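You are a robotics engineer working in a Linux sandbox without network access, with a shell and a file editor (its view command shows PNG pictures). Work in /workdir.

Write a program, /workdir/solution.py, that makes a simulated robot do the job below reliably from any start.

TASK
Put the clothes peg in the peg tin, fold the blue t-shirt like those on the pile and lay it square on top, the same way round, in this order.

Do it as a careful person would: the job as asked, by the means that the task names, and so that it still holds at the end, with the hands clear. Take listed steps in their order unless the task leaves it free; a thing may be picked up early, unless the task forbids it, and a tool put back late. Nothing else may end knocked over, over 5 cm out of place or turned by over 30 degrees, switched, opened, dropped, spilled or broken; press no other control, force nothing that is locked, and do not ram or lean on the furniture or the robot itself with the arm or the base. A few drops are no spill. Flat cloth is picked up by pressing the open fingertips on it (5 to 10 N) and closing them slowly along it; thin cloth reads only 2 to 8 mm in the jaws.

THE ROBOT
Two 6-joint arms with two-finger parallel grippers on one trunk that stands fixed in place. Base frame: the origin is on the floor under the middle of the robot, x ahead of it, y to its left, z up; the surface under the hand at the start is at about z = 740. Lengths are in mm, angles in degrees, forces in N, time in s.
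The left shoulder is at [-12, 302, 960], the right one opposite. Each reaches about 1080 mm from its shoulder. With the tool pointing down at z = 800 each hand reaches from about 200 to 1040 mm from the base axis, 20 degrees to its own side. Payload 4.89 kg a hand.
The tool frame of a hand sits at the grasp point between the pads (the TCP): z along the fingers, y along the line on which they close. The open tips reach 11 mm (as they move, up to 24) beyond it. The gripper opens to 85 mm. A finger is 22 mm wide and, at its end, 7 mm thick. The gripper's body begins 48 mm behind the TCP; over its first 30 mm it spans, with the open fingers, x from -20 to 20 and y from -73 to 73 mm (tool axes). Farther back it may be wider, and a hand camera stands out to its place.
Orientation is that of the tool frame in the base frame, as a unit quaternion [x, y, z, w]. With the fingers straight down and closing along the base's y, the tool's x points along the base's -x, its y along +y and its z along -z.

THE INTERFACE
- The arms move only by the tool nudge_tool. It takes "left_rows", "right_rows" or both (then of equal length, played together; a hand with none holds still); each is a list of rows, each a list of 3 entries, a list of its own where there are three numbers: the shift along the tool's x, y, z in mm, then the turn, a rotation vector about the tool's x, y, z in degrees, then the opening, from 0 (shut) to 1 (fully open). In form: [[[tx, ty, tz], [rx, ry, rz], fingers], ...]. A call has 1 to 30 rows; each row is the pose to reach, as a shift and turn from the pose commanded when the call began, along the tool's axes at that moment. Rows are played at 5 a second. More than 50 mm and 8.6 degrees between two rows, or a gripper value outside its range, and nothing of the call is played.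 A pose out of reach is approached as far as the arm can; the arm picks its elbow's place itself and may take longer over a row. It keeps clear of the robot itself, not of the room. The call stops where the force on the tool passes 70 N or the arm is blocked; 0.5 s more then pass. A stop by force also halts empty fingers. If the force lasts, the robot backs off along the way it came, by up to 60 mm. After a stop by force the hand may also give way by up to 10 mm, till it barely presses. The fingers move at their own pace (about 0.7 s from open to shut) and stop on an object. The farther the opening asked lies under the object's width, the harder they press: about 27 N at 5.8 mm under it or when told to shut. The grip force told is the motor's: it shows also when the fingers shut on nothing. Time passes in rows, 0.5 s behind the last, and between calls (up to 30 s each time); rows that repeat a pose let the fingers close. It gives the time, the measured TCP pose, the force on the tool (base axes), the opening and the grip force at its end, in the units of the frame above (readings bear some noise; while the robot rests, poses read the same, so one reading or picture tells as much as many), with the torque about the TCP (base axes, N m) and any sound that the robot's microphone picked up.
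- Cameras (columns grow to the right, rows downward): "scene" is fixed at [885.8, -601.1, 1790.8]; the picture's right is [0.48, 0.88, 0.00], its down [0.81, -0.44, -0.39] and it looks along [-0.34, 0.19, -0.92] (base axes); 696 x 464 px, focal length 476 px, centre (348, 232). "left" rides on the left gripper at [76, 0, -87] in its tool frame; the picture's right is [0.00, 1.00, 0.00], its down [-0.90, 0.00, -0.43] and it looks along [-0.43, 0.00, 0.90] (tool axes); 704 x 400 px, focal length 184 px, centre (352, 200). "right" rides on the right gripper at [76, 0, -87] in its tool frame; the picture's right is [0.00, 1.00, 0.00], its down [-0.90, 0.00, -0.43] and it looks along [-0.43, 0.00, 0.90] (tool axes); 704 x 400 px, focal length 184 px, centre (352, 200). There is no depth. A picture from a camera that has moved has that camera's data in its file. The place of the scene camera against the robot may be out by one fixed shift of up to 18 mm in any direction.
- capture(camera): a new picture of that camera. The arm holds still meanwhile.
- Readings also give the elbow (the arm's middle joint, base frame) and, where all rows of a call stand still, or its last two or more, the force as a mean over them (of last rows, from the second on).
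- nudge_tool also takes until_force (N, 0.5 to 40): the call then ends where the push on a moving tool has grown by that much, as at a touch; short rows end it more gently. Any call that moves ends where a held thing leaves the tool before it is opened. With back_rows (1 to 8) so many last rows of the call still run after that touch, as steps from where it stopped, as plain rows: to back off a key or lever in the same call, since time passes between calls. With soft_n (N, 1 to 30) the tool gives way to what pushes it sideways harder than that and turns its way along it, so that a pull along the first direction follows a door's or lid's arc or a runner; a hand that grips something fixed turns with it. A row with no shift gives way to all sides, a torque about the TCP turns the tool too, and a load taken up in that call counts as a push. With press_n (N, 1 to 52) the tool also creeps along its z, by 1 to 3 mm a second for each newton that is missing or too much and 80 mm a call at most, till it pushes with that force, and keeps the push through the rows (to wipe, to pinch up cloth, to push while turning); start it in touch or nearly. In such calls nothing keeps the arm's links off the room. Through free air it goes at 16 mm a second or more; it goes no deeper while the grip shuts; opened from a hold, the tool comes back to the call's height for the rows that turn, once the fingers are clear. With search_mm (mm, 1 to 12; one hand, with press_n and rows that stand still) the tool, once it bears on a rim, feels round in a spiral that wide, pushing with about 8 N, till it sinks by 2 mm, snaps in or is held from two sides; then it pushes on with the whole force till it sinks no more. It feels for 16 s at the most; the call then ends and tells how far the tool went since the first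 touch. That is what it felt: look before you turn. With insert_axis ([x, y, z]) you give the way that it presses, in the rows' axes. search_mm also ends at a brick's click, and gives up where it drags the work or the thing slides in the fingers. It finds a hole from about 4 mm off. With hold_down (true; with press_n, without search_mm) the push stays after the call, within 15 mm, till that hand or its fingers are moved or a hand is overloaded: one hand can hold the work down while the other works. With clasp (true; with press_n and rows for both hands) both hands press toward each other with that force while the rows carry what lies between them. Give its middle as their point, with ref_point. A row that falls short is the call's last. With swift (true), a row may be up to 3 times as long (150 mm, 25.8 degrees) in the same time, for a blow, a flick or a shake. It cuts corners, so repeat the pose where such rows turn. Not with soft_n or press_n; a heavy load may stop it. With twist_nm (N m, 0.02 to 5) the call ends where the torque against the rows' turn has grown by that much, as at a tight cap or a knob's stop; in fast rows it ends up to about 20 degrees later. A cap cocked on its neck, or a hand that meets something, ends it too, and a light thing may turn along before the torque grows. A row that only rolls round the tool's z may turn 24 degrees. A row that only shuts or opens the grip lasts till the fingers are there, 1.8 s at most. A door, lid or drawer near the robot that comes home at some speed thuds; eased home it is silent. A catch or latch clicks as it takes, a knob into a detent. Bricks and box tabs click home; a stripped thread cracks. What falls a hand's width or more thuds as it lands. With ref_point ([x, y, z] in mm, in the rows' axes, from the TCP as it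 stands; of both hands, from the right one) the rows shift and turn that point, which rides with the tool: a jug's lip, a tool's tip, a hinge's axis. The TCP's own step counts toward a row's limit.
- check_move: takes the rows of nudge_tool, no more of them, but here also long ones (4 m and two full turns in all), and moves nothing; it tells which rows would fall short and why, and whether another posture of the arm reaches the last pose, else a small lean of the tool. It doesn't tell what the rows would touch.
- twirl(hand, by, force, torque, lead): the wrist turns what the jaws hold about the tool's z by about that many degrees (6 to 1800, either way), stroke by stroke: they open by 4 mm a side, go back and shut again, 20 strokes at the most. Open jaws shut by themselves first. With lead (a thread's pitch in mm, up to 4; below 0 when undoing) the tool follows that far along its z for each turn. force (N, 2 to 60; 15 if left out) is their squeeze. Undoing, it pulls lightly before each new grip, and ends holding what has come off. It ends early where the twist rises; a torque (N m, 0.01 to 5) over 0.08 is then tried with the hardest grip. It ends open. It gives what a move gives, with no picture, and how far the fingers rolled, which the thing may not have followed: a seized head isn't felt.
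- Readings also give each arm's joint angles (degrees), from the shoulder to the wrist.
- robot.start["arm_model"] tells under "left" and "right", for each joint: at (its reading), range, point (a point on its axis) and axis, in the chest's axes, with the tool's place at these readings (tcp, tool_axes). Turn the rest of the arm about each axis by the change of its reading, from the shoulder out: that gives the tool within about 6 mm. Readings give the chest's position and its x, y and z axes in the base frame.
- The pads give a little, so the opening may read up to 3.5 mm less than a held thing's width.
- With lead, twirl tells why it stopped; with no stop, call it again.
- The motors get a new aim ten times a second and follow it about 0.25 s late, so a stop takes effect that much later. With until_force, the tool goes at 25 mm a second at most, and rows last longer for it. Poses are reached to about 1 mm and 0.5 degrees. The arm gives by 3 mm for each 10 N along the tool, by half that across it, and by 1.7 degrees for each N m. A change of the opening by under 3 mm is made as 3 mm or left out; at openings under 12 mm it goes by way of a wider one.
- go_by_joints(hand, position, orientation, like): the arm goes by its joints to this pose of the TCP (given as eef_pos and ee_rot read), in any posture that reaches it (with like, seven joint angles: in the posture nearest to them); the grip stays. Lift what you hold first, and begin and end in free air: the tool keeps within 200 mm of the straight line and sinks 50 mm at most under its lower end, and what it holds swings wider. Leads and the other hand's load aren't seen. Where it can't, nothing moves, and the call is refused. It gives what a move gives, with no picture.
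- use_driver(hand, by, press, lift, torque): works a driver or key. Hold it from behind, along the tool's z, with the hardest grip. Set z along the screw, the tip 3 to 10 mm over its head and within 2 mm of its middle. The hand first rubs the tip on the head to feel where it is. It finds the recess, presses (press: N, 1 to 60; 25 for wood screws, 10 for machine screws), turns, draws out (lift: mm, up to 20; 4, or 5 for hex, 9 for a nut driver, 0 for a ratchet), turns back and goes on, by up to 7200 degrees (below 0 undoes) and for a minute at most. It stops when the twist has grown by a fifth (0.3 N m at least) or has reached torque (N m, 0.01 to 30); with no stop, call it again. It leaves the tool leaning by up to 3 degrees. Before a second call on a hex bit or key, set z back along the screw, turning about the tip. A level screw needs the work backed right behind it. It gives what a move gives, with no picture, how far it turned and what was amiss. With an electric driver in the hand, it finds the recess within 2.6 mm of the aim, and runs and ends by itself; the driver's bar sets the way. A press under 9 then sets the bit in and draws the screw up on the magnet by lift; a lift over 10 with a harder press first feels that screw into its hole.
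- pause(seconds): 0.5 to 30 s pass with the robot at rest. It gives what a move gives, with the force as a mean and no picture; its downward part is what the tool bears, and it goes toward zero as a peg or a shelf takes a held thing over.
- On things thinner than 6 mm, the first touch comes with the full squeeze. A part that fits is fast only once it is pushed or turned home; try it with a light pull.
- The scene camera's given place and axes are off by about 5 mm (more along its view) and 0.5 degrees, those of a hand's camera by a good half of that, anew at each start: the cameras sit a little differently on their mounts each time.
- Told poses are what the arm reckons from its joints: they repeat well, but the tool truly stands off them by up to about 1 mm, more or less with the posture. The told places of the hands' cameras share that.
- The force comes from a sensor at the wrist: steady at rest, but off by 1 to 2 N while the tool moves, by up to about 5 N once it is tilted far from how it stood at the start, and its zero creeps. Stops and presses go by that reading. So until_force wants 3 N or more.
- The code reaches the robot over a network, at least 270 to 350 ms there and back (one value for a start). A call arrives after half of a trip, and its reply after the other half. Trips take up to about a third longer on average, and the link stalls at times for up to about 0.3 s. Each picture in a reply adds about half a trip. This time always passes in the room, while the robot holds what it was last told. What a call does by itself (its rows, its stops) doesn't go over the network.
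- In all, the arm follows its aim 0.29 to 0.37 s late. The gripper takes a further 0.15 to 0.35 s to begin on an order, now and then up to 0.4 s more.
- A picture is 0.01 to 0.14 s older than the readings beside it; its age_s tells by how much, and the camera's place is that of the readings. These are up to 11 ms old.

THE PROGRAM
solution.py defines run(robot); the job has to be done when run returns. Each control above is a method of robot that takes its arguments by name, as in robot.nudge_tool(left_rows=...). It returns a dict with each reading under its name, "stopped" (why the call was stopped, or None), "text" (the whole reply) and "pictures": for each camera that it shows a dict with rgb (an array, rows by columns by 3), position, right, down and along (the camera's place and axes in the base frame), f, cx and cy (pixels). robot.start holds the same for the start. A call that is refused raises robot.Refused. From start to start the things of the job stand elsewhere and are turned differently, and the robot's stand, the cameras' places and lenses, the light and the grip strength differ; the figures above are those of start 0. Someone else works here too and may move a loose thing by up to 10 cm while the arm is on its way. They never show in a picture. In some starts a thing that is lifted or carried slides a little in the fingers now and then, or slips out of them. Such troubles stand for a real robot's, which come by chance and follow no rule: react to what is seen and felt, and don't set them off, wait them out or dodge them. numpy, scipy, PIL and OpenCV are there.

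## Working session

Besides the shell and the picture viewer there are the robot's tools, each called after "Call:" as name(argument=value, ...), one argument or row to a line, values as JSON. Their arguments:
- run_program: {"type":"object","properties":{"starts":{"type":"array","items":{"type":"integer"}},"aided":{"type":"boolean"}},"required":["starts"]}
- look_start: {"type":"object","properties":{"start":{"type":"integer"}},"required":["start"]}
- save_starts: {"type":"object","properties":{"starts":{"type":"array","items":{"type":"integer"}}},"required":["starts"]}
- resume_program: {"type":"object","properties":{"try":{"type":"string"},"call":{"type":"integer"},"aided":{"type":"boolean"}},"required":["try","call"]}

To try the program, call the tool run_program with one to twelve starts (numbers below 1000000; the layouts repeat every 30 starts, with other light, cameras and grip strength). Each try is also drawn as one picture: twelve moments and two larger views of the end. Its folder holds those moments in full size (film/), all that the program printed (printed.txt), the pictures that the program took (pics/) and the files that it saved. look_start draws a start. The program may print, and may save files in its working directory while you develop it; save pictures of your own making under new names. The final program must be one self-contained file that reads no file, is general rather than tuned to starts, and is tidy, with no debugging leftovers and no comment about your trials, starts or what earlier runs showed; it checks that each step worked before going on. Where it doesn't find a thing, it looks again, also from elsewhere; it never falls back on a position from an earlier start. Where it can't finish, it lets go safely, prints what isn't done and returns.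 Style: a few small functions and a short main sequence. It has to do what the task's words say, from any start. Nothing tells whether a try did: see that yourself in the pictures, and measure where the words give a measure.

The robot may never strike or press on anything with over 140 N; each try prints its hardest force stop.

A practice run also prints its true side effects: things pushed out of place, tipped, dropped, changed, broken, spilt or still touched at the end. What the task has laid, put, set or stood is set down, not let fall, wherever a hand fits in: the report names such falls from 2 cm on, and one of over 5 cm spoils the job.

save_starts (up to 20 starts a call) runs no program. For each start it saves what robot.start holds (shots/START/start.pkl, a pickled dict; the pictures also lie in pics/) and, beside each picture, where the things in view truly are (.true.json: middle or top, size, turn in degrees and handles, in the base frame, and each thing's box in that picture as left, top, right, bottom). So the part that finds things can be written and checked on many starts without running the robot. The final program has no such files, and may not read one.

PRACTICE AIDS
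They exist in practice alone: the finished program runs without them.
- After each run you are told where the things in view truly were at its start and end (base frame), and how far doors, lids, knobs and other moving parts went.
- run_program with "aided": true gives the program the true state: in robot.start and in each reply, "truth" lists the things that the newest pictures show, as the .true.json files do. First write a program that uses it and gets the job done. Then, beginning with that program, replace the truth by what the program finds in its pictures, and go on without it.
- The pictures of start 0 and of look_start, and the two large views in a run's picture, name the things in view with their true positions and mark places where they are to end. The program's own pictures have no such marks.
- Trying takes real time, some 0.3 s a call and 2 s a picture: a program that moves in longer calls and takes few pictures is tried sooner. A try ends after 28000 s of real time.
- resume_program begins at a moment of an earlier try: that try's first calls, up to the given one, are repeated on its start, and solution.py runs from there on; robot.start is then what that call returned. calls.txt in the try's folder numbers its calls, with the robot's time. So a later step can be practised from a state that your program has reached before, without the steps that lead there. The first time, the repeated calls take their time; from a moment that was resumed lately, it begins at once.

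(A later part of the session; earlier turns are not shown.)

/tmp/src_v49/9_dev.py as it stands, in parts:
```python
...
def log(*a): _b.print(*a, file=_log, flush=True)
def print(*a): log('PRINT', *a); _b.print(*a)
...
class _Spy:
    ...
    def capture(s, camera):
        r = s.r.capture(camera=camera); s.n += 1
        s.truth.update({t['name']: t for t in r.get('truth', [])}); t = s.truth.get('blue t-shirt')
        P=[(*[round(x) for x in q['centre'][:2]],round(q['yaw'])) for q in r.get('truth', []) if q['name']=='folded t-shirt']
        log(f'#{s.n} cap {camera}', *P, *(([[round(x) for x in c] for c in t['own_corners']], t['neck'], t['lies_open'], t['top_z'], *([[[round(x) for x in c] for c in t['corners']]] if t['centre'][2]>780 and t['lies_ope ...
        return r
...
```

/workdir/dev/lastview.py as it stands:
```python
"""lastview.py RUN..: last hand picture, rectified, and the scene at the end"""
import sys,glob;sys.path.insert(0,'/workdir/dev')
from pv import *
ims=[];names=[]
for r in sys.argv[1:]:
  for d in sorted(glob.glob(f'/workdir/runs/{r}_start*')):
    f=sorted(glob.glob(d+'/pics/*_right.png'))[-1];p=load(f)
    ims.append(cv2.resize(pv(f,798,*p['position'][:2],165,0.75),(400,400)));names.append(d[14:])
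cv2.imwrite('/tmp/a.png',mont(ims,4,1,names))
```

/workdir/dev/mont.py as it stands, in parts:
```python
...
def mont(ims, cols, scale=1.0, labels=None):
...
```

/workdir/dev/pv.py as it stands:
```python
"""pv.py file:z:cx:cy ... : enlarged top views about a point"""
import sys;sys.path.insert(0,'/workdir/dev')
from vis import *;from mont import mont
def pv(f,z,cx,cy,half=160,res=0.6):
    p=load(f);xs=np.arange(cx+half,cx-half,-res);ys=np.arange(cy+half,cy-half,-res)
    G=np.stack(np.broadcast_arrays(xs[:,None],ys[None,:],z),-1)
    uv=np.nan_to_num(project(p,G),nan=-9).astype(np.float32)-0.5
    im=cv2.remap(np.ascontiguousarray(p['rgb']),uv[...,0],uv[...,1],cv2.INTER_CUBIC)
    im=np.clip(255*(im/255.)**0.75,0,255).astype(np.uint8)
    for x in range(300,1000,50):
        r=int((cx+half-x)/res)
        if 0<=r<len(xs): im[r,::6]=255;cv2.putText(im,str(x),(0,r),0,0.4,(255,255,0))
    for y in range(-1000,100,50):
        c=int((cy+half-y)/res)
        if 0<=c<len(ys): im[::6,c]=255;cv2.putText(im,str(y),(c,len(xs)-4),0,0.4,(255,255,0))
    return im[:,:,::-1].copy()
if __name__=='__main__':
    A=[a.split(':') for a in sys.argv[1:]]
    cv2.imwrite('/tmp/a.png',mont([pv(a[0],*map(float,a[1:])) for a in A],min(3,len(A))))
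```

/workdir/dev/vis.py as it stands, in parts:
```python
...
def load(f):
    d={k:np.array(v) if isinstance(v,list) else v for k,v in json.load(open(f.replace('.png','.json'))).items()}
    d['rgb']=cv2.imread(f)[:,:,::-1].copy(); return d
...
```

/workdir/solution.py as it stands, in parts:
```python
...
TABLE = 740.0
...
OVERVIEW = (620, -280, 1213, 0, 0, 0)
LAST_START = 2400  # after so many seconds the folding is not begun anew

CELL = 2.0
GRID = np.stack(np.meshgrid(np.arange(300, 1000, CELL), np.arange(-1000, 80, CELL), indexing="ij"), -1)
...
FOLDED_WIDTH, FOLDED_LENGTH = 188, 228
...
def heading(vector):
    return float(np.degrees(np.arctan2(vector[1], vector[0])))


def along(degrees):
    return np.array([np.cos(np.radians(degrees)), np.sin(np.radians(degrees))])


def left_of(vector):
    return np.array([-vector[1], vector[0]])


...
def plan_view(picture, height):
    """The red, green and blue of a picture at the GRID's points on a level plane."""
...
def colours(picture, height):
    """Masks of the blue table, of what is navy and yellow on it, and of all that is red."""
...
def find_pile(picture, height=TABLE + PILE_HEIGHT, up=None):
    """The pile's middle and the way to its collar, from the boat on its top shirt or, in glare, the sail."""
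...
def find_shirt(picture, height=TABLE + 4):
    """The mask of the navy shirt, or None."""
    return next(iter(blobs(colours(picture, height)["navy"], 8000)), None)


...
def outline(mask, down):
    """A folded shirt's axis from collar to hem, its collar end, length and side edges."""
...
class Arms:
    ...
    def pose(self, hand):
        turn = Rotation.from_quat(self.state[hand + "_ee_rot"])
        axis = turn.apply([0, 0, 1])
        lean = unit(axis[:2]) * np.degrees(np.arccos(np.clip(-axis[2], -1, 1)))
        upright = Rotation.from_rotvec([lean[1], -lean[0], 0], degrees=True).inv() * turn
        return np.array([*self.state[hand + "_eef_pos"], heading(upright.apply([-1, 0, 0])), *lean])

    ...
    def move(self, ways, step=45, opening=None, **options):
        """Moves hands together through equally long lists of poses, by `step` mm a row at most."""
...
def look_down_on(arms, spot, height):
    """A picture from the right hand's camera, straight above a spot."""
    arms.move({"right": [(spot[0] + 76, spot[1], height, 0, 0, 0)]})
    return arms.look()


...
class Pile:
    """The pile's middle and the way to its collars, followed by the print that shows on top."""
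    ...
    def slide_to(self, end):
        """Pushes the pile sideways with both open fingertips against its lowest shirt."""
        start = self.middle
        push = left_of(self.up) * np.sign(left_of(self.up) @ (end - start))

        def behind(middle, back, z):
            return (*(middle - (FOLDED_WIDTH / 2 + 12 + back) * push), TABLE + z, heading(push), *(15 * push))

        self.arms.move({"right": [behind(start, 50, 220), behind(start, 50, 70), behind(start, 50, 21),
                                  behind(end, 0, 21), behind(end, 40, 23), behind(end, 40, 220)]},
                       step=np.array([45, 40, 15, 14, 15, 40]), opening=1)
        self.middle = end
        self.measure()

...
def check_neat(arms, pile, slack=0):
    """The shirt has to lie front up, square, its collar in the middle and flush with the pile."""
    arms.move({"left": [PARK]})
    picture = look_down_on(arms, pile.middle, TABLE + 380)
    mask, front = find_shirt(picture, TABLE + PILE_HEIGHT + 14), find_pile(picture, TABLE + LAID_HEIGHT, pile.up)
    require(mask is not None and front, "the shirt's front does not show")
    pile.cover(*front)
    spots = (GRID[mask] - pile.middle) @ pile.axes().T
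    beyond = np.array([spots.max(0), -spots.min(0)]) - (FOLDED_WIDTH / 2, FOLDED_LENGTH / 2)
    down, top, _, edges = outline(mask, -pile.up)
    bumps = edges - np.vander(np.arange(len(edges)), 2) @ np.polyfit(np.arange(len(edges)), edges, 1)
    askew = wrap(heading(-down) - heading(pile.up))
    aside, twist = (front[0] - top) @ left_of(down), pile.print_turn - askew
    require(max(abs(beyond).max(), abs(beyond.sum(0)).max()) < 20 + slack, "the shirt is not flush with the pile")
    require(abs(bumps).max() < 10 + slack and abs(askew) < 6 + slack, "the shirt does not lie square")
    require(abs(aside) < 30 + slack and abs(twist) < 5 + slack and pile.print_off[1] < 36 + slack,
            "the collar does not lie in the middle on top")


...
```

View /tmp/b.png

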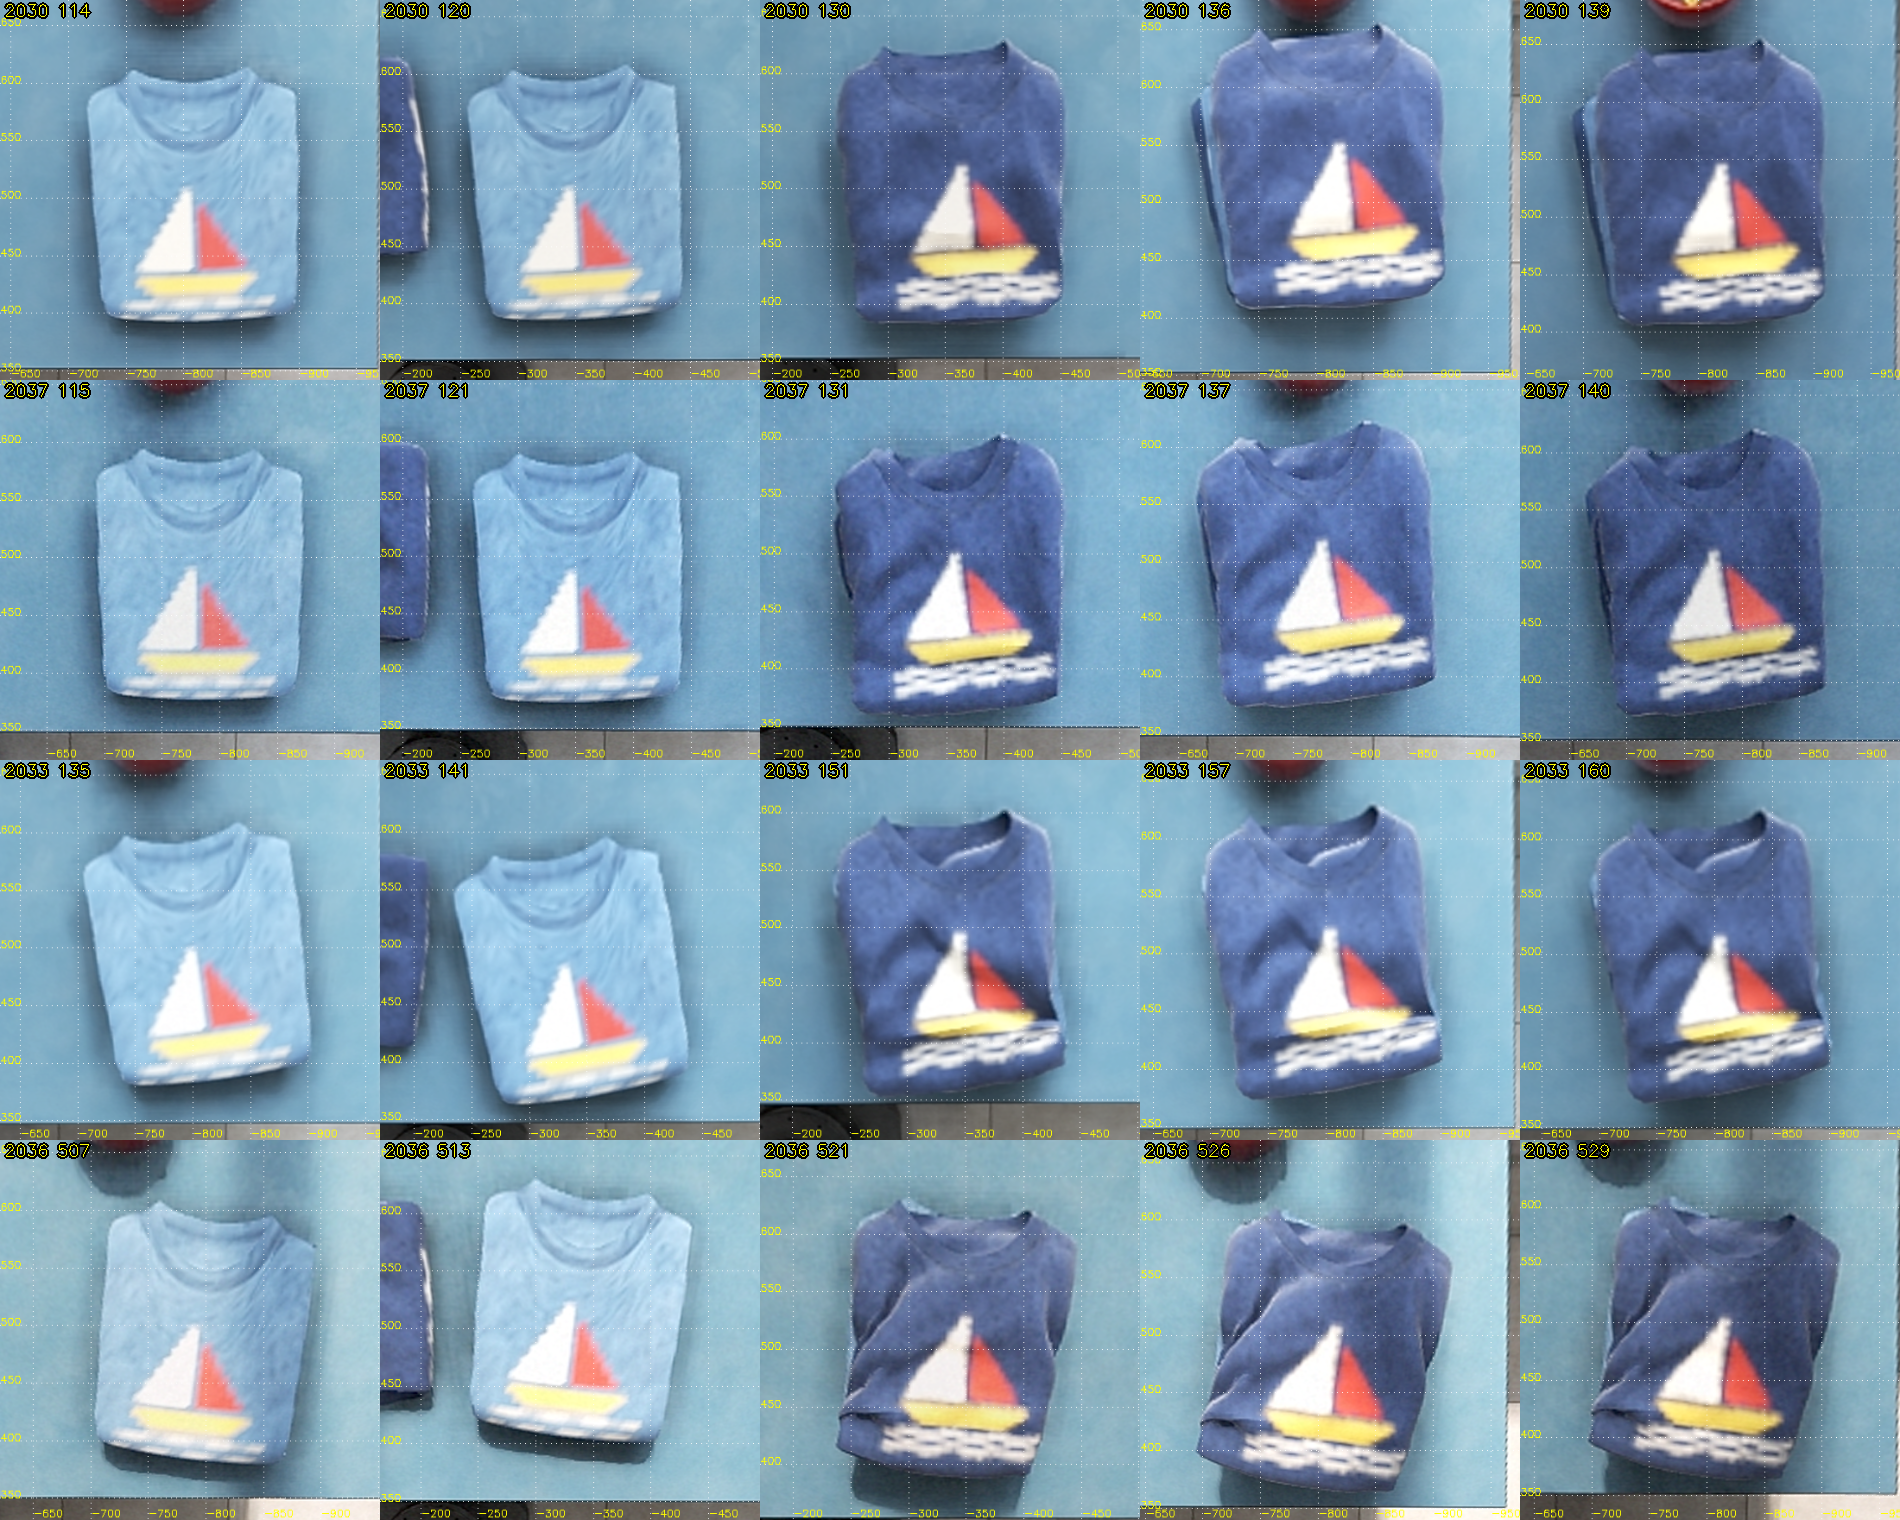

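```bash
cd /workdir; tail -16 runs/049_start2030/calls.txt; tail -12 runs/049_start2037/calls.txt; for d in runs/049_start*; do echo $d $(stat -c %y $d/solution.py | cut -c12-19) $(stat -c %y $d/pics/000_scene.png | cut -c12-19) $(stat -c %y $d/film.png | cut -c12-19); done; cat src/9_dev.py; cat dev/final.sh; ls dev; nproc
```

```text
91 294.5 s nudge_tool
92 302.2 s nudge_tool
93 308.3 s nudge_tool
94 313.0 s nudge_tool
95 316.1 s nudge_tool
96 319.8 s nudge_tool
97 323.2 s nudge_tool
98 323.5 s capture
99 330.7 s nudge_tool
100 337.6 s nudge_tool
101 339.5 s nudge_tool
102 342.8 s nudge_tool
103 343.1 s capture
104 344.4 s nudge_tool
105 345.9 s nudge_tool
106 346.2 s capture
96 316.6 s nudge_tool
97 320.3 s nudge_tool
98 323.9 s nudge_tool
99 324.3 s capture
100 331.7 s nudge_tool
101 338.8 s nudge_tool
102 340.5 s nudge_tool
103 343.9 s nudge_tool
104 344.3 s capture
105 345.8 s nudge_tool
106 347.4 s nudge_tool
107 347.9 s capture
runs/049_start2026 09:21:38 00:00:00 00:00:00
runs/049_start2027 09:21:48 00:00:00 00:00:00
runs/049_start2028 09:20:30 00:00:00 00:00:00
runs/049_start2029 09:21:47 00:00:00 00:00:00
runs/049_start2030 09:21:46 00:00:00 00:00:00
runs/049_start2031 09:21:46 00:00:00 00:00:00
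runs/049_start2032 09:21:53 00:00:00 00:00:00
runs/049_start2033 09:20:30 00:00:00 00:00:00
runs/049_start2034 09:20:30 00:00:00 00:00:00
runs/049_start2035 09:20:29 00:00:00 00:00:00
runs/049_start2036 09:20:30 00:00:00 00:00:00
runs/049_start2037 09:20:30 00:00:00 00:00:00


# ---- dev hooks
import time as _time, builtins as _b
_log = open('log.txt', 'a')
def log(*a): _b.print(*a, file=_log, flush=True)
def print(*a): log('PRINT', *a); _b.print(*a)
def report(*a): log('R', *[x if isinstance(x, (str, bool)) else np.round(np.asarray(x, float), 2 if np.abs(x).max() < 1.5 else 0).tolist() for x in a])
class _Spy:
    def __init__(s, r):
        s.r = r; s.start = r.start; s.Refused = r.Refused; s.n = 0; s.t0 = _time.time(); s.truth = {t['name']: t for t in r.start.get('truth', [])}
    def nudge_tool(s, **k):
        import inspect
        r = s.r.nudge_tool(**k); s.n += 1; a = Arms(s); a.state = r
        who = '<'.join([f.function for f in inspect.stack(0)[1:] if f.function not in ('play', 'move', 'jaws', '<lambda>')][:2])
        sh = [arm_shape(h, a.pose(h))[0] for h in HANDS]
        log(f"#{s.n} [{_time.time()-s.t0:.0f} t={r['t']:.0f}] {who}", *[f"{h[0]} {a.pose(h).round().astype(int).tolist()} F{np.round(r[h+'_force']).astype(int).tolist()} g{r[h+'_finger_gap']}/{r[h+'_gripper_force']:.0f}" for h in HANDS if h + '_rows' in k],
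            f"gap{gap_between(*sh):.0f}/{min(map(gap_to_sideboard, sh)):.0f}", (r['stopped'] or '')[:90])
        return r
    def pause(s, **k):
        s.n += 1; return s.r.pause(**k)
    def capture(s, camera):
        r = s.r.capture(camera=camera); s.n += 1
        s.truth.update({t['name']: t for t in r.get('truth', [])}); t = s.truth.get('blue t-shirt')
        P=[(*[round(x) for x in q['centre'][:2]],round(q['yaw'])) for q in r.get('truth', []) if q['name']=='folded t-shirt']
        log(f'#{s.n} cap {camera}', *P, *(([[round(x) for x in c] for c in t['own_corners']], t['neck'], t['lies_open'], t['top_z'], *([[[round(x) for x in c] for c in t['corners']]] if t['centre'][2]>780 and t['lies_open']>0.2 else [])) if t else ()))
        return r
_run = run
def run(robot):
    robot = _Spy(robot)
    if 'entry' in globals():
        arms = Arms(robot)
        arms.opening = {h: min(1, robot.start[h + '_finger_gap'] / 85) if robot.start[h + '_finger_gap'] > 20 else 0 for h in HANDS}
        entry(arms)
    else: _run(robot)
#!/bin/bash
cd /workdir; cat src/[1-4]_*.py | grep -vE '^\s*report\(' > solution.py; python -c "import ast;ast.parse(open('solution.py').read())"; wc -l solution.py; grep -nE "report|truth|INSET|BITE|MARGIN" solution.py; awk 'length>120' solution.py
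__pycache__
at.py
b1.py
base.py
build.sh
cases.py
data.py
dry.py
dry2.py
ds.py
e1.py
e2.py
e3.py
e4.py
e5.py
e6.py
exp.py
fin.py
final.sh
flow.sh
laid.py
lastview.py
lay.py
lres.py
m1.png
m2.png
mix.py
mock.py
mont.py
mot.py
pv.py
res.py
seq.py
show.py
sp.py
stages.py
t_all.py
t_aside.py
t_col.py
t_end.py
t_fin.py
t_find.py
t_fit.py
t_fit2.py
t_fp.py
t_hold.py
t_hold2.py
t_navy.py
t_neat.py
t_p2.py
t_p3.py
t_p4.py
t_peg.py
t_pile.py
t_roll.py
t_seq.py
t_side.py
v.sh
vis.py
x.sh
x1.py
x2.py
x3.py
2
```

```bash
cd /workdir && python dev/lastview.py 047 048 && python - <<'EOF'
import cv2
im=cv2.imread('/tmp/a.png');print(im.shape)
import numpy as np
t=[im[r*400:(r+1)*400,c*400:(c+1)*400] for r in range(6) for c in range(4)]
t=[cv2.resize(x,(300,300),interpolation=cv2.INTER_AREA) for x in t]
cv2.imwrite('/tmp/b.png',np.vstack([np.hstack(t[i*6:(i+1)*6]) for i in range(4)]))
EOF
```

```text
(2400, 1600, 3)
```

View /tmp/b.png

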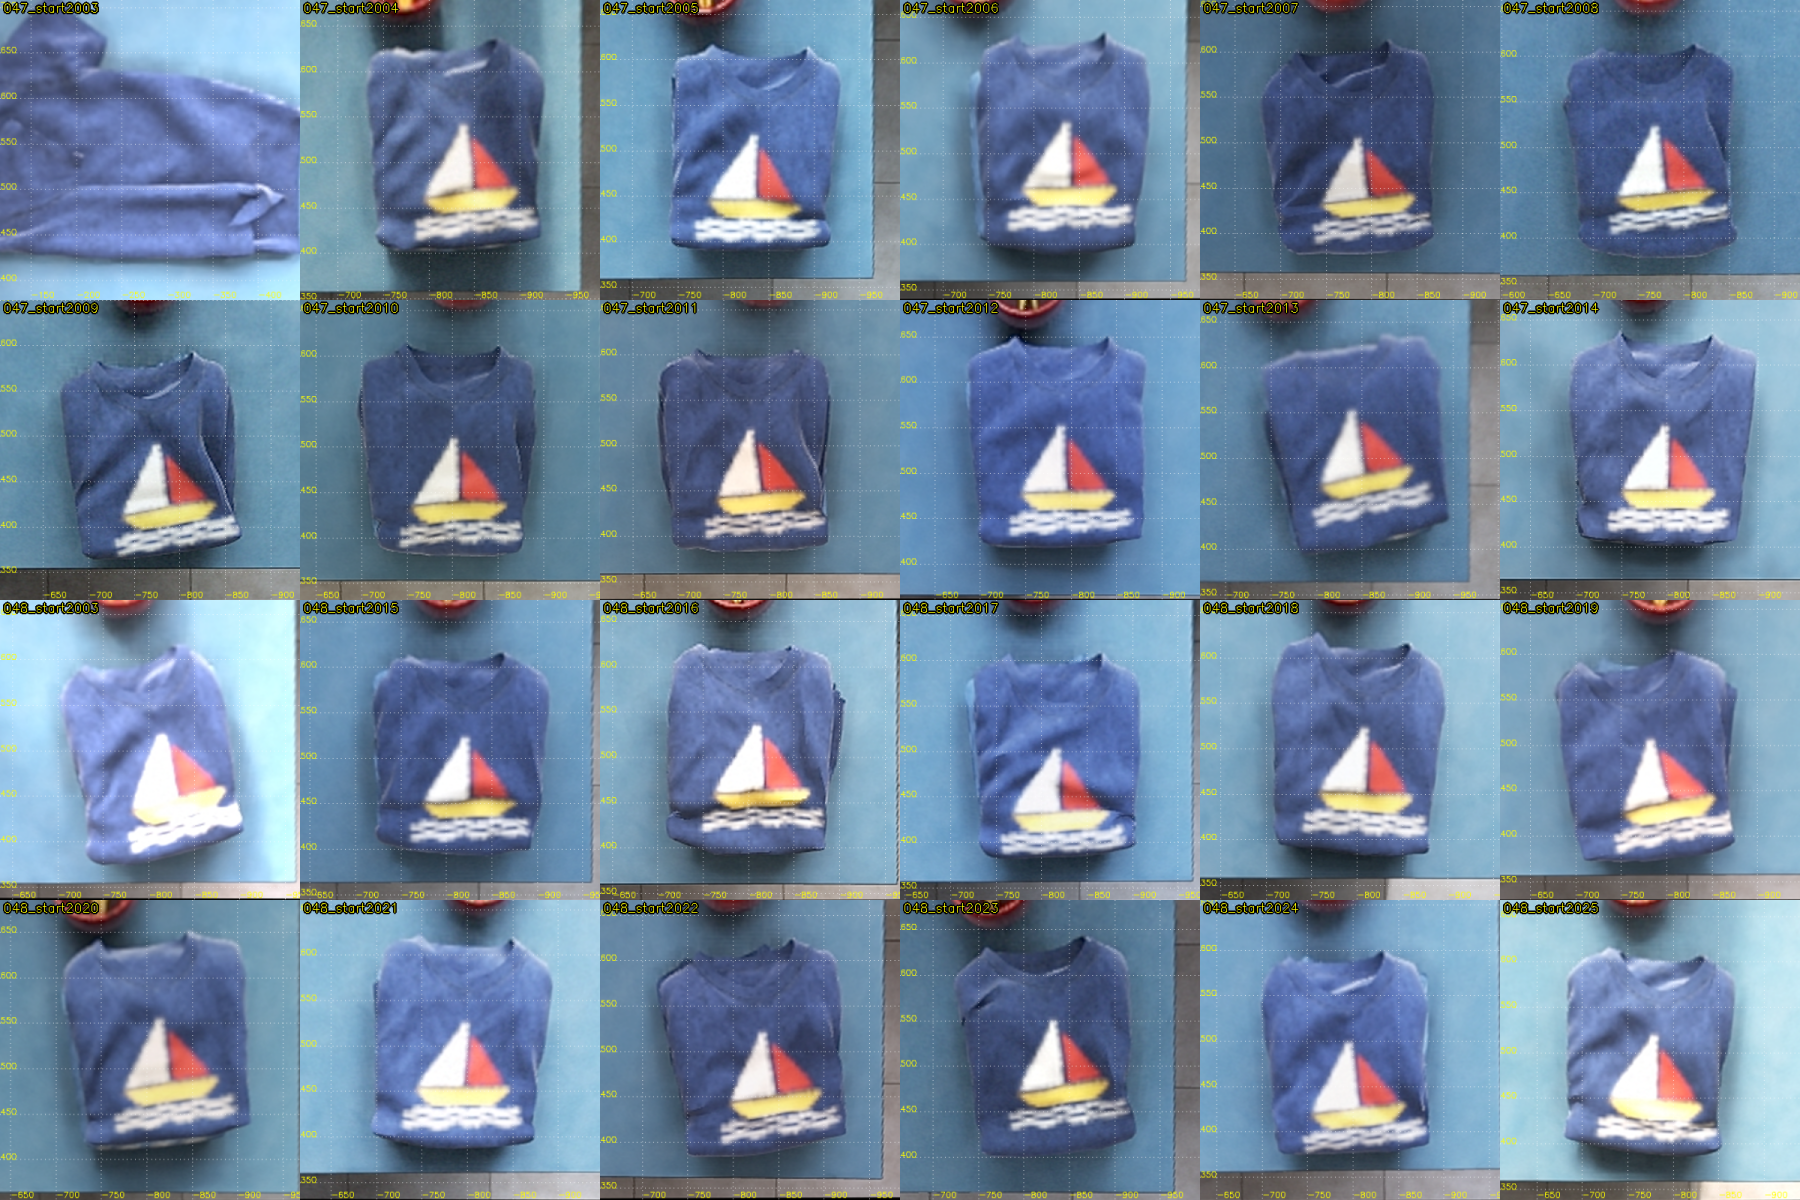

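```bash
cd /workdir && cat dev/x.sh dev/build.sh; cat > dev/p1.py <<'EOF'

PZ, PLEAN, PARTS = 21, 15, 1
def show(tag, r):
    print(tag, [(q['name'][:4], *[round(x) for x in q['centre']], round(q.get('yaw') or 0)) for q in r.get('truth', []) if 'shirt' in q['name']])
def entry(arms):
    pile = Pile(arms)
    r = arms.robot.capture(camera='right'); show('before', r)
    pile.middle, pile.up = np.array([492., -348.]), along(1.5)
    top = max((q for q in r['truth'] if q['name'] == 'folded t-shirt'), key=lambda q: q['centre'][2], default=None)
    if top: pile.middle, pile.up = np.array(top['centre'][:2]), along(top['yaw'] + 90)
    start, end = pile.middle, np.array([509., -808.])
    push = left_of(pile.up) * np.sign(left_of(pile.up) @ (end - start))
    def behind(middle, back, z):
        return (*(middle - (FOLDED_WIDTH / 2 + 12 + back) * push), TABLE + z, heading(push), *(PLEAN * push))
    arms.move({"right": [behind(start, 50, 220), behind(start, 50, 70), behind(start, 50, PZ)]}, step=np.array([45, 40, 15]), opening=1)
    for part in np.arange(1, PARTS + 1) / PARTS:
        arms.move({"right": [behind(start + part * (end - start), 0, PZ)]}, step=14)
        print('at', arms.pose('right').round(), np.round(arms.state['right_force'], 1))
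        show('push', arms.robot.capture(camera='right'))
    arms.move({"right": [behind(end, 40, PZ + 2), behind(end, 40, 220)]}, step=np.array([15, 40]))
    look_down_on(arms, end, TABLE + 380)
    show('after', arms.robot.capture(camera='scene'))
EOF
cat src/[1-4]_*.py dev/p1.py src/9_dev.py > solution.py; python -c "import ast;ast.parse(open('solution.py').read())"
```

```text
#!/bin/bash
cd /workdir; cat src/[1-4]_*.py src/9_dev.py dev/$1 > solution.py; echo "$2" >> solution.py; python -c "import ast;ast.parse(open('solution.py').read())"
#!/bin/bash
cd /workdir; cat src/[1-4]_*.py src/9_dev.py $1 > solution.py
```

Call:
resume_program(
  try="049_start2030",
  call=98,
  aided=true,
)

```text
start 2030: the program ran to its end; ended at 346 s after 9 calls; force stops 0; side effects: none; picture: runs/050_start2030/film.png
truly, at the start (base frame, mm): clothes peg middle [540.0, -130.0, 748.0], turned -87.0 degrees; peg tin middle [723.0, -793.0, 765.0], turned -107.0 degrees; blue t-shirt middle [559.0, -393.0, 774.0], its own corners (two of the hem, then the upper outer ends) [[551.0, -437.0, 741.0], [531.0, -386.0, 742.0], [548.0, -277.0, 741.0], [616.0, -433.0, 741.0]], the middle of its top edge [559.0, -364.0, 796.0], 18% lying open; folded t-shirt middle [503.0, -809.0, 771.0], turned -89.0 degrees; coffee jug middle [827.0, 200.0, 975.0], turned 0.0 degrees; folded t-shirt middle [506.0, -808.0, 750.0], turned -90.0 degrees
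truly, at the end (base frame, mm): clothes peg middle [721.0, -793.0, 752.0], turned -1.0 degrees; peg tin middle [723.0, -793.0, 765.0], turned -107.0 degrees; blue t-shirt middle [507.0, -796.0, 796.0], its own corners (two of the hem, then the upper outer ends) [[593.0, -752.0, 790.0], [591.0, -844.0, 783.0], [553.0, -743.0, 805.0], [553.0, -827.0, 799.0]], the middle of its top edge [629.0, -788.0, 782.0], 28% lying open; folded t-shirt middle [512.0, -789.0, 771.0], turned -85.0 degrees; folded t-shirt middle [516.0, -770.0, 750.0], turned -84.0 degrees; coffee jug middle [827.0, 200.0, 975.0], turned 0.0 degrees; tablet dish middle [690.0, 395.0, 910.0], turned 180.0 degrees
truly, parts that move: radio volume knob turns from 0 (shut) to 270 (open) degrees: 0 at the start, 0 to 0 on the way, 0 at the end
before [('blue', 492, -353, 796, 0), ('fold', 497, -351, 771, -87), ('fold', 501, -348, 750, -87)]
at [ 503. -701.  764.  -87.    2.  -15.] [ 0.6 10.4 21.5]
push [('blue', 512, -814, 796, 0), ('fold', 520, -792, 750, -80), ('fold', 516, -807, 771, -82)]
after [('blue', 507, -796, 796, 0), ('fold', 512, -789, 771, -85), ('fold', 516, -770, 750, -84)]
```

```bash
cd /workdir && sed -i 's/^PZ, PLEAN, PARTS = .*/PZ, PLEAN, PARTS = 16, 15, 1/' dev/p1.py && cat src/[1-4]_*.py dev/p1.py src/9_dev.py > solution.py; grep -h "slide_to" runs/04[0-6]*/log.txt 2>/dev/null | cut -c1-140 | awk '{print}' | grep -E " 76[0-9], " | head -40
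```

```text
(no output)
```

Call:
resume_program(
  try="049_start2030",
  call=98,
  aided=true,
)

```text
start 2030: the program ran to its end; ended at 346 s after 9 calls; force stops 0; side effects: none; picture: runs/051_start2030/film.png
truly, at the start (base frame, mm): clothes peg middle [540.0, -130.0, 748.0], turned -87.0 degrees; peg tin middle [723.0, -793.0, 765.0], turned -107.0 degrees; blue t-shirt middle [559.0, -393.0, 774.0], its own corners (two of the hem, then the upper outer ends) [[551.0, -437.0, 741.0], [531.0, -386.0, 742.0], [548.0, -277.0, 741.0], [616.0, -433.0, 741.0]], the middle of its top edge [559.0, -364.0, 796.0], 18% lying open; folded t-shirt middle [503.0, -809.0, 771.0], turned -89.0 degrees; coffee jug middle [827.0, 200.0, 975.0], turned 0.0 degrees; folded t-shirt middle [506.0, -808.0, 750.0], turned -90.0 degrees
truly, at the end (base frame, mm): clothes peg middle [721.0, -793.0, 752.0], turned -1.0 degrees; peg tin middle [723.0, -793.0, 765.0], turned -107.0 degrees; blue t-shirt middle [509.0, -805.0, 796.0], its own corners (two of the hem, then the upper outer ends) [[598.0, -767.0, 791.0], [589.0, -859.0, 783.0], [559.0, -756.0, 805.0], [553.0, -839.0, 799.0]], the middle of its top edge [631.0, -803.0, 781.0], 27% lying open; folded t-shirt middle [514.0, -803.0, 771.0], turned -90.0 degrees; folded t-shirt middle [516.0, -806.0, 750.0], turned -90.0 degrees; coffee jug middle [827.0, 200.0, 975.0], turned 0.0 degrees; tablet dish middle [690.0, 395.0, 910.0], turned 180.0 degrees
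before [('blue', 492, -353, 796, 0), ('fold', 497, -351, 771, -87), ('fold', 501, -348, 750, -87)]
at [ 504. -702.  757.  -87.    1.  -15.] [0.1 1.2 0.8]
push [('blue', 509, -805, 796, 0), ('fold', 514, -803, 771, -90), ('fold', 516, -806, 750, -90)]
after [('blue', 509, -805, 796, 0), ('fold', 514, -803, 771, -90), ('fold', 516, -806, 750, -90)]
```

```bash
cd /workdir && sed -i 's/^PZ, PLEAN, PARTS = .*/PZ, PLEAN, PARTS = 14, 15, 3/' dev/p1.py && cat src/[1-4]_*.py dev/p1.py src/9_dev.py > solution.py; cat > dev/t_cr.py <<'EOF'
import sys,glob,re;sys.path.insert(0,'/workdir/dev')
import vis
from mont import mont
exec(''.join(open(f).read() for f in sorted(glob.glob('/workdir/src/[1-4]_*.py'))))
ims=[];names=[];out=[]
for r in sys.argv[1:]:
  for d in sorted(glob.glob(f'/workdir/runs/{r}_start*')):
    if 'Done.' not in open(d+'/printed.txt').read(): continue
    fs=sorted(glob.glob(d+'/pics/*_right.png'));m,u=find_pile(vis.load(fs[-4]));p=vis.load(fs[-3])
    mask=find_shirt(p,TABLE+56);ax=np.array([left_of(u),u])
    down,top,_,edges=outline(mask,-u);f=find_pile(p,810,u)
    bumps = edges - np.vander(np.arange(len(edges)), 2) @ np.polyfit(np.arange(len(edges)), edges, 1)
    red,green,blue=plan_view(p,TABLE+56)
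    navy=colours(p,TABLE+56)['navy']
    inner=cv2.erode(np.uint8(navy&mask),np.ones((9,9)))>0
    s=(GRID-f[0])@np.array([left_of(f[1]),f[1]]).T
    inner&=(s[...,1]<35)&~((abs(s[...,0])<75)&(s[...,1]<-78))
    L=np.log(np.float32(blue+4))
    fine=abs(L-cv2.GaussianBlur(L,(0,0),2))
    gx,gy=np.gradient(L);g=np.hypot(gx,gy)
    area=[int((g[inner]>t).sum()*4) for t in (0.035,0.05,0.07)]
    out.append((area[1],d[14:],'bump %.1f'%abs(bumps).max(),area,int(inner.sum()*4)))
    c=np.int32((m-GRID[0,0])/CELL);sl=np.s_[max(0,c[0]-70):c[0]+70,c[1]-65:c[1]+65]
    im=np.dstack([blue,green,red]).clip(0,255).astype(np.uint8);im=(255*(im/255.)**0.7).astype(np.uint8);im[inner&(g>0.05)]=(0,255,0)
    ims.append(cv2.resize(im[sl][::-1,::-1].copy(),(220,236)));names.append(d[-4:])
for o in sorted(out): print(*o[1:])
cv2.imwrite('/tmp/b.png',mont(ims,8,1,names))
EOF
python dev/t_cr.py 047 048 049
```

```text
049_start2031 bump 2.0 [1716, 300, 8] 11156
047_start2010 bump 3.0 [2288, 724, 380] 11800
049_start2035 bump 2.2 [1892, 744, 252] 13348
047_start2008 bump 2.1 [2292, 764, 364] 10788
048_start2021 bump 2.7 [2356, 844, 444] 12736
048_start2018 bump 3.2 [3352, 1024, 140] 12336
049_start2034 bump 1.9 [2424, 1092, 320] 11604
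048_start2023 bump 1.8 [2888, 1104, 436] 12052
049_start2029 bump 2.3 [3252, 1108, 360] 12152
047_start2013 bump 4.1 [2364, 1172, 304] 12672
047_start2012 bump 2.6 [3768, 1440, 184] 12968
049_start2028 bump 2.0 [3328, 1500, 468] 11904
048_start2015 bump 1.4 [3384, 1624, 800] 12320
049_start2030 bump 1.9 [4116, 1740, 548] 12028
049_start2027 bump 7.1 [4324, 1936, 588] 11356
048_start2019 bump 2.5 [4152, 1964, 1012] 12936
047_start2011 bump 4.9 [4260, 2044, 708] 12344
049_start2032 bump 3.8 [4808, 2084, 592] 12732
049_start2026 bump 3.3 [4288, 2340, 1128] 13964
047_start2014 bump 2.5 [4920, 2500, 940] 13416
048_start2024 bump 2.0 [4600, 2608, 1172] 11004
049_start2036 bump 8.2 [4048, 2620, 1872] 11100
048_start2022 bump 2.3 [4920, 2632, 880] 12772
047_start2007 bump 2.2 [4400, 2708, 1256] 11952
047_start2005 bump 2.1 [4224, 2752, 1600] 11236
049_start2037 bump 3.0 [5188, 2864, 1192] 11876
049_start2033 bump 2.8 [4436, 2888, 1504] 10776
047_start2006 bump 4.5 [5836, 2936, 1084] 12900
048_start2025 bump 3.2 [4408, 2992, 1640] 11068
048_start2020 bump 1.0 [5736, 3116, 1224] 13444
048_start2017 bump 3.0 [4648, 3144, 1700] 11328
047_start2004 bump 2.6 [5976, 3256, 1292] 12464
048_start2016 bump 2.3 [5360, 3308, 2012] 13140
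048_start2003 bump 4.8 [5868, 3952, 2000] 11420
047_start2009 bump 1.4 [7440, 5228, 3212] 11752
```

Call:
resume_program(
  try="049_start2030",
  call=98,
  aided=true,
)

```text
start 2030: the program ran to its end; ended at 348 s after 12 calls; force stops 0; side effects: none; picture: runs/052_start2030/film.png
truly, at the start (base frame, mm): clothes peg middle [540.0, -130.0, 748.0], turned -87.0 degrees; peg tin middle [723.0, -793.0, 765.0], turned -107.0 degrees; blue t-shirt middle [559.0, -393.0, 774.0], its own corners (two of the hem, then the upper outer ends) [[551.0, -437.0, 741.0], [531.0, -386.0, 742.0], [548.0, -277.0, 741.0], [616.0, -433.0, 741.0]], the middle of its top edge [559.0, -364.0, 796.0], 18% lying open; folded t-shirt middle [503.0, -809.0, 771.0], turned -89.0 degrees; coffee jug middle [827.0, 200.0, 975.0], turned 0.0 degrees; folded t-shirt middle [506.0, -808.0, 750.0], turned -90.0 degrees
truly, at the end (base frame, mm): clothes peg middle [721.0, -793.0, 752.0], turned -1.0 degrees; peg tin middle [723.0, -793.0, 765.0], turned -107.0 degrees; blue t-shirt middle [506.0, -807.0, 796.0], its own corners (two of the hem, then the upper outer ends) [[594.0, -768.0, 791.0], [586.0, -860.0, 783.0], [555.0, -757.0, 805.0], [549.0, -841.0, 799.0]], the middle of its top edge [627.0, -805.0, 782.0], 27% lying open; folded t-shirt middle [510.0, -805.0, 771.0], turned -90.0 degrees; folded t-shirt middle [512.0, -807.0, 750.0], turned -90.0 degrees; coffee jug middle [827.0, 200.0, 975.0], turned 0.0 degrees; tablet dish middle [690.0, 395.0, 910.0], turned 180.0 degrees
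before [('blue', 492, -353, 796, 0), ('fold', 497, -351, 771, -87), ('fold', 501, -348, 750, -87)]
at [ 496. -397.  754.  -87.    1.  -15.] [-0.2  1.3  1.1]
push [('blue', 494, -504, 796, 0), ('fold', 501, -502, 750, -90), ('fold', 499, -502, 771, -90)]
at [ 500. -550.  754.  -87.    1.  -15.] [0.2 1.6 1.3]
push [('blue', 500, -656, 796, 0), ('fold', 507, -655, 750, -90), ('fold', 505, -654, 771, -90)]
at [ 503. -702.  754.  -87.    1.  -15.] [0.  1.7 1.2]
push [('blue', 506, -807, 796, 0), ('fold', 512, -807, 750, -90), ('fold', 510, -805, 771, -90)]
after [('blue', 506, -807, 796, 0), ('fold', 510, -805, 771, -90), ('fold', 512, -807, 750, -90)]
```

View /tmp/b.png

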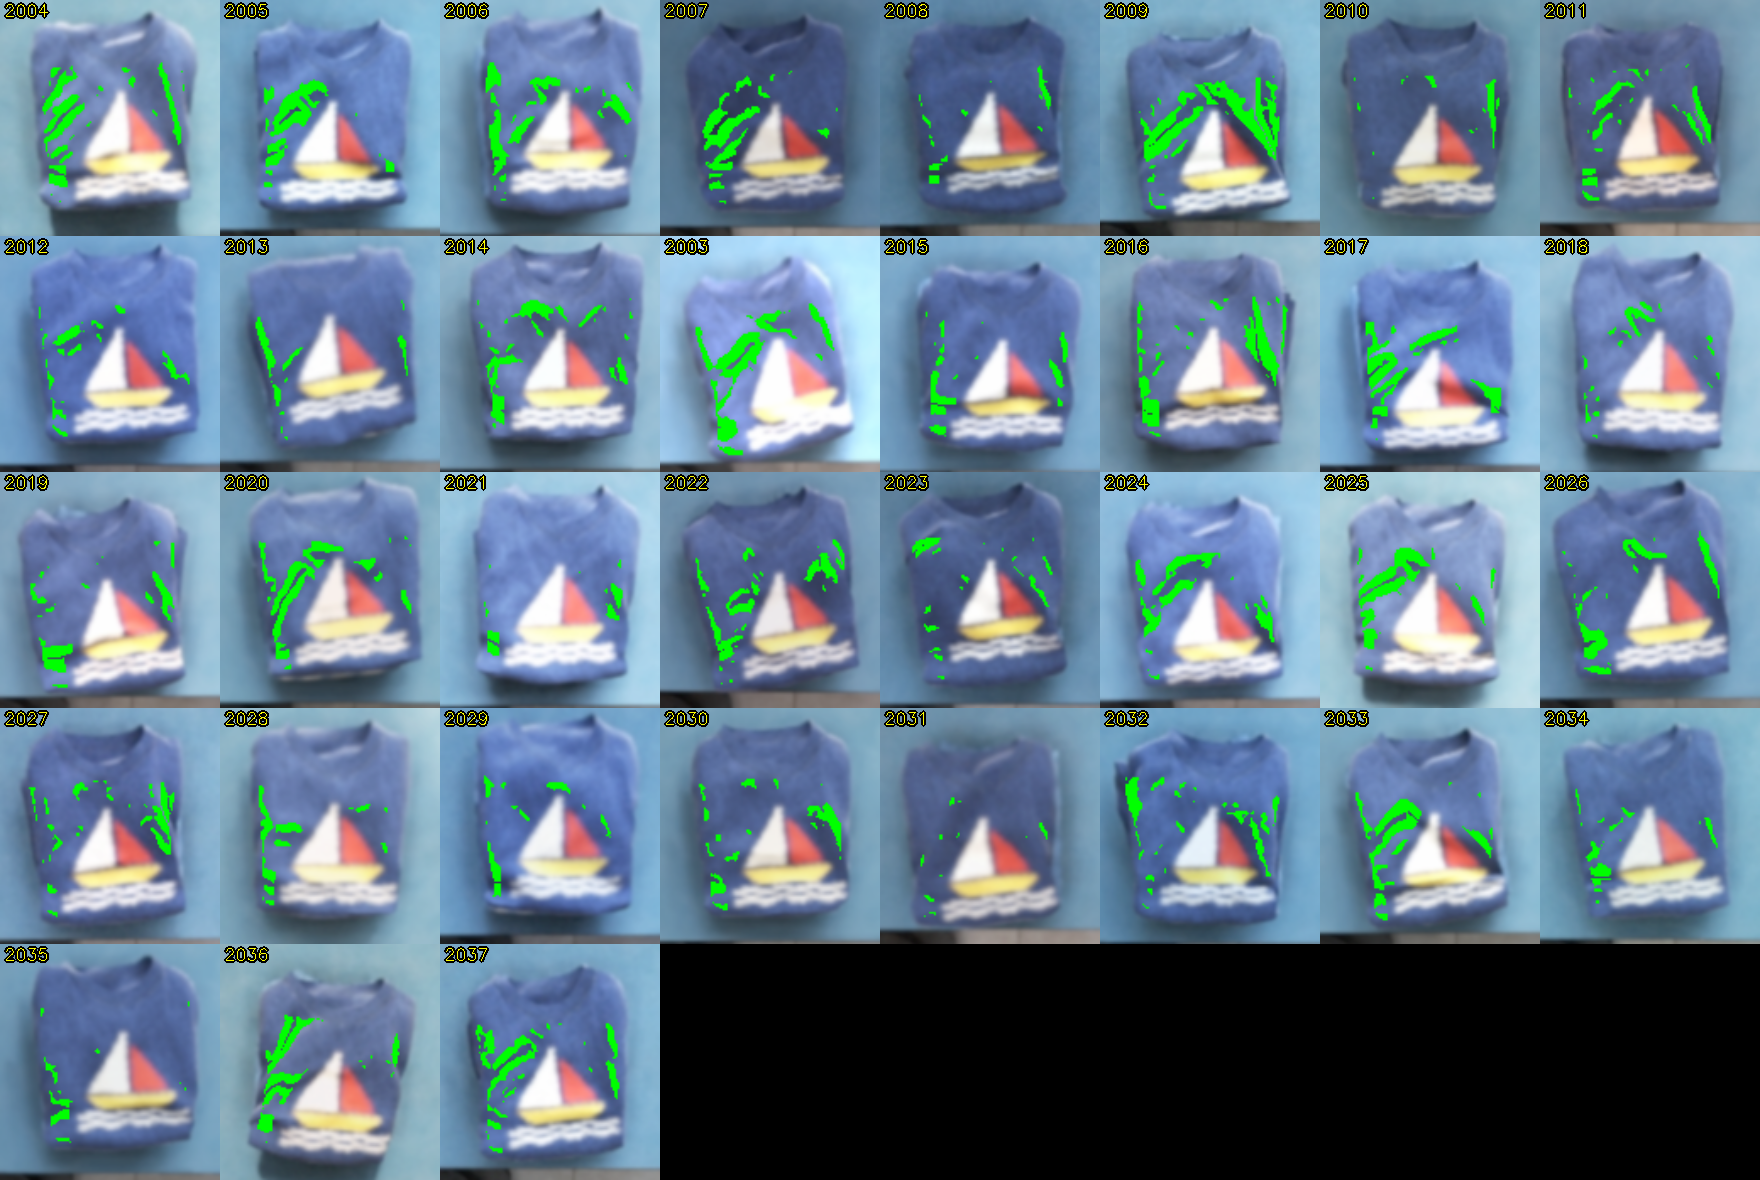

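```bash
cd /workdir && python - <<'EOF'
import glob
def sub(a,b):
    hit=[f for f in glob.glob('src/[1-4]_*.py') if a in open(f).read()]
    assert len(hit)==1,(a,hit)
    s=open(hit[0]).read();assert s.count(a)==1;open(hit[0],'w').write(s.replace(a,b))
sub("behind(start, 50, 70), behind(start, 50, 21),","behind(start, 50, 70), behind(start, 50, 15),")
sub("behind(end, 0, 21), behind(end, 40, 23),","behind(end, 0, 15), behind(end, 40, 17),")
sub('"""Pushes the pile sideways with both open fingertips against its lowest shirt."""','"""Pushes the pile sideways with both open fingertips, so low that they cannot ride up on it."""')
sub("abs(bumps).max() < 10 + slack","abs(bumps).max() < 7 + slack")
sub("LAST_START = 2400","LAST_START = 1600")
EOF
bash dev/final.sh; diff /tmp/sol_049.py solution.py; cp solution.py /tmp/sol_053.py
```

```text
878 solution.py
26c26
< LAST_START = 2400  # after so many seconds the folding is not begun anew
---
> LAST_START = 1600  # after so many seconds the folding is not begun anew
732c732
<         """Pushes the pile sideways with both open fingertips against its lowest shirt."""
---
>         """Pushes the pile sideways with both open fingertips, so low that they cannot ride up on it."""
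739,740c739,740
<         self.arms.move({"right": [behind(start, 50, 220), behind(start, 50, 70), behind(start, 50, 21),
<                                   behind(end, 0, 21), behind(end, 40, 23), behind(end, 40, 220)]},
---
>         self.arms.move({"right": [behind(start, 50, 220), behind(start, 50, 70), behind(start, 50, 15),
>                                   behind(end, 0, 15), behind(end, 40, 17), behind(end, 40, 220)]},
796c796
<     require(abs(bumps).max() < 10 + slack and abs(askew) < 6 + slack, "the shirt does not lie square")
---
>     require(abs(bumps).max() < 7 + slack and abs(askew) < 6 + slack, "the shirt does not lie square")
```

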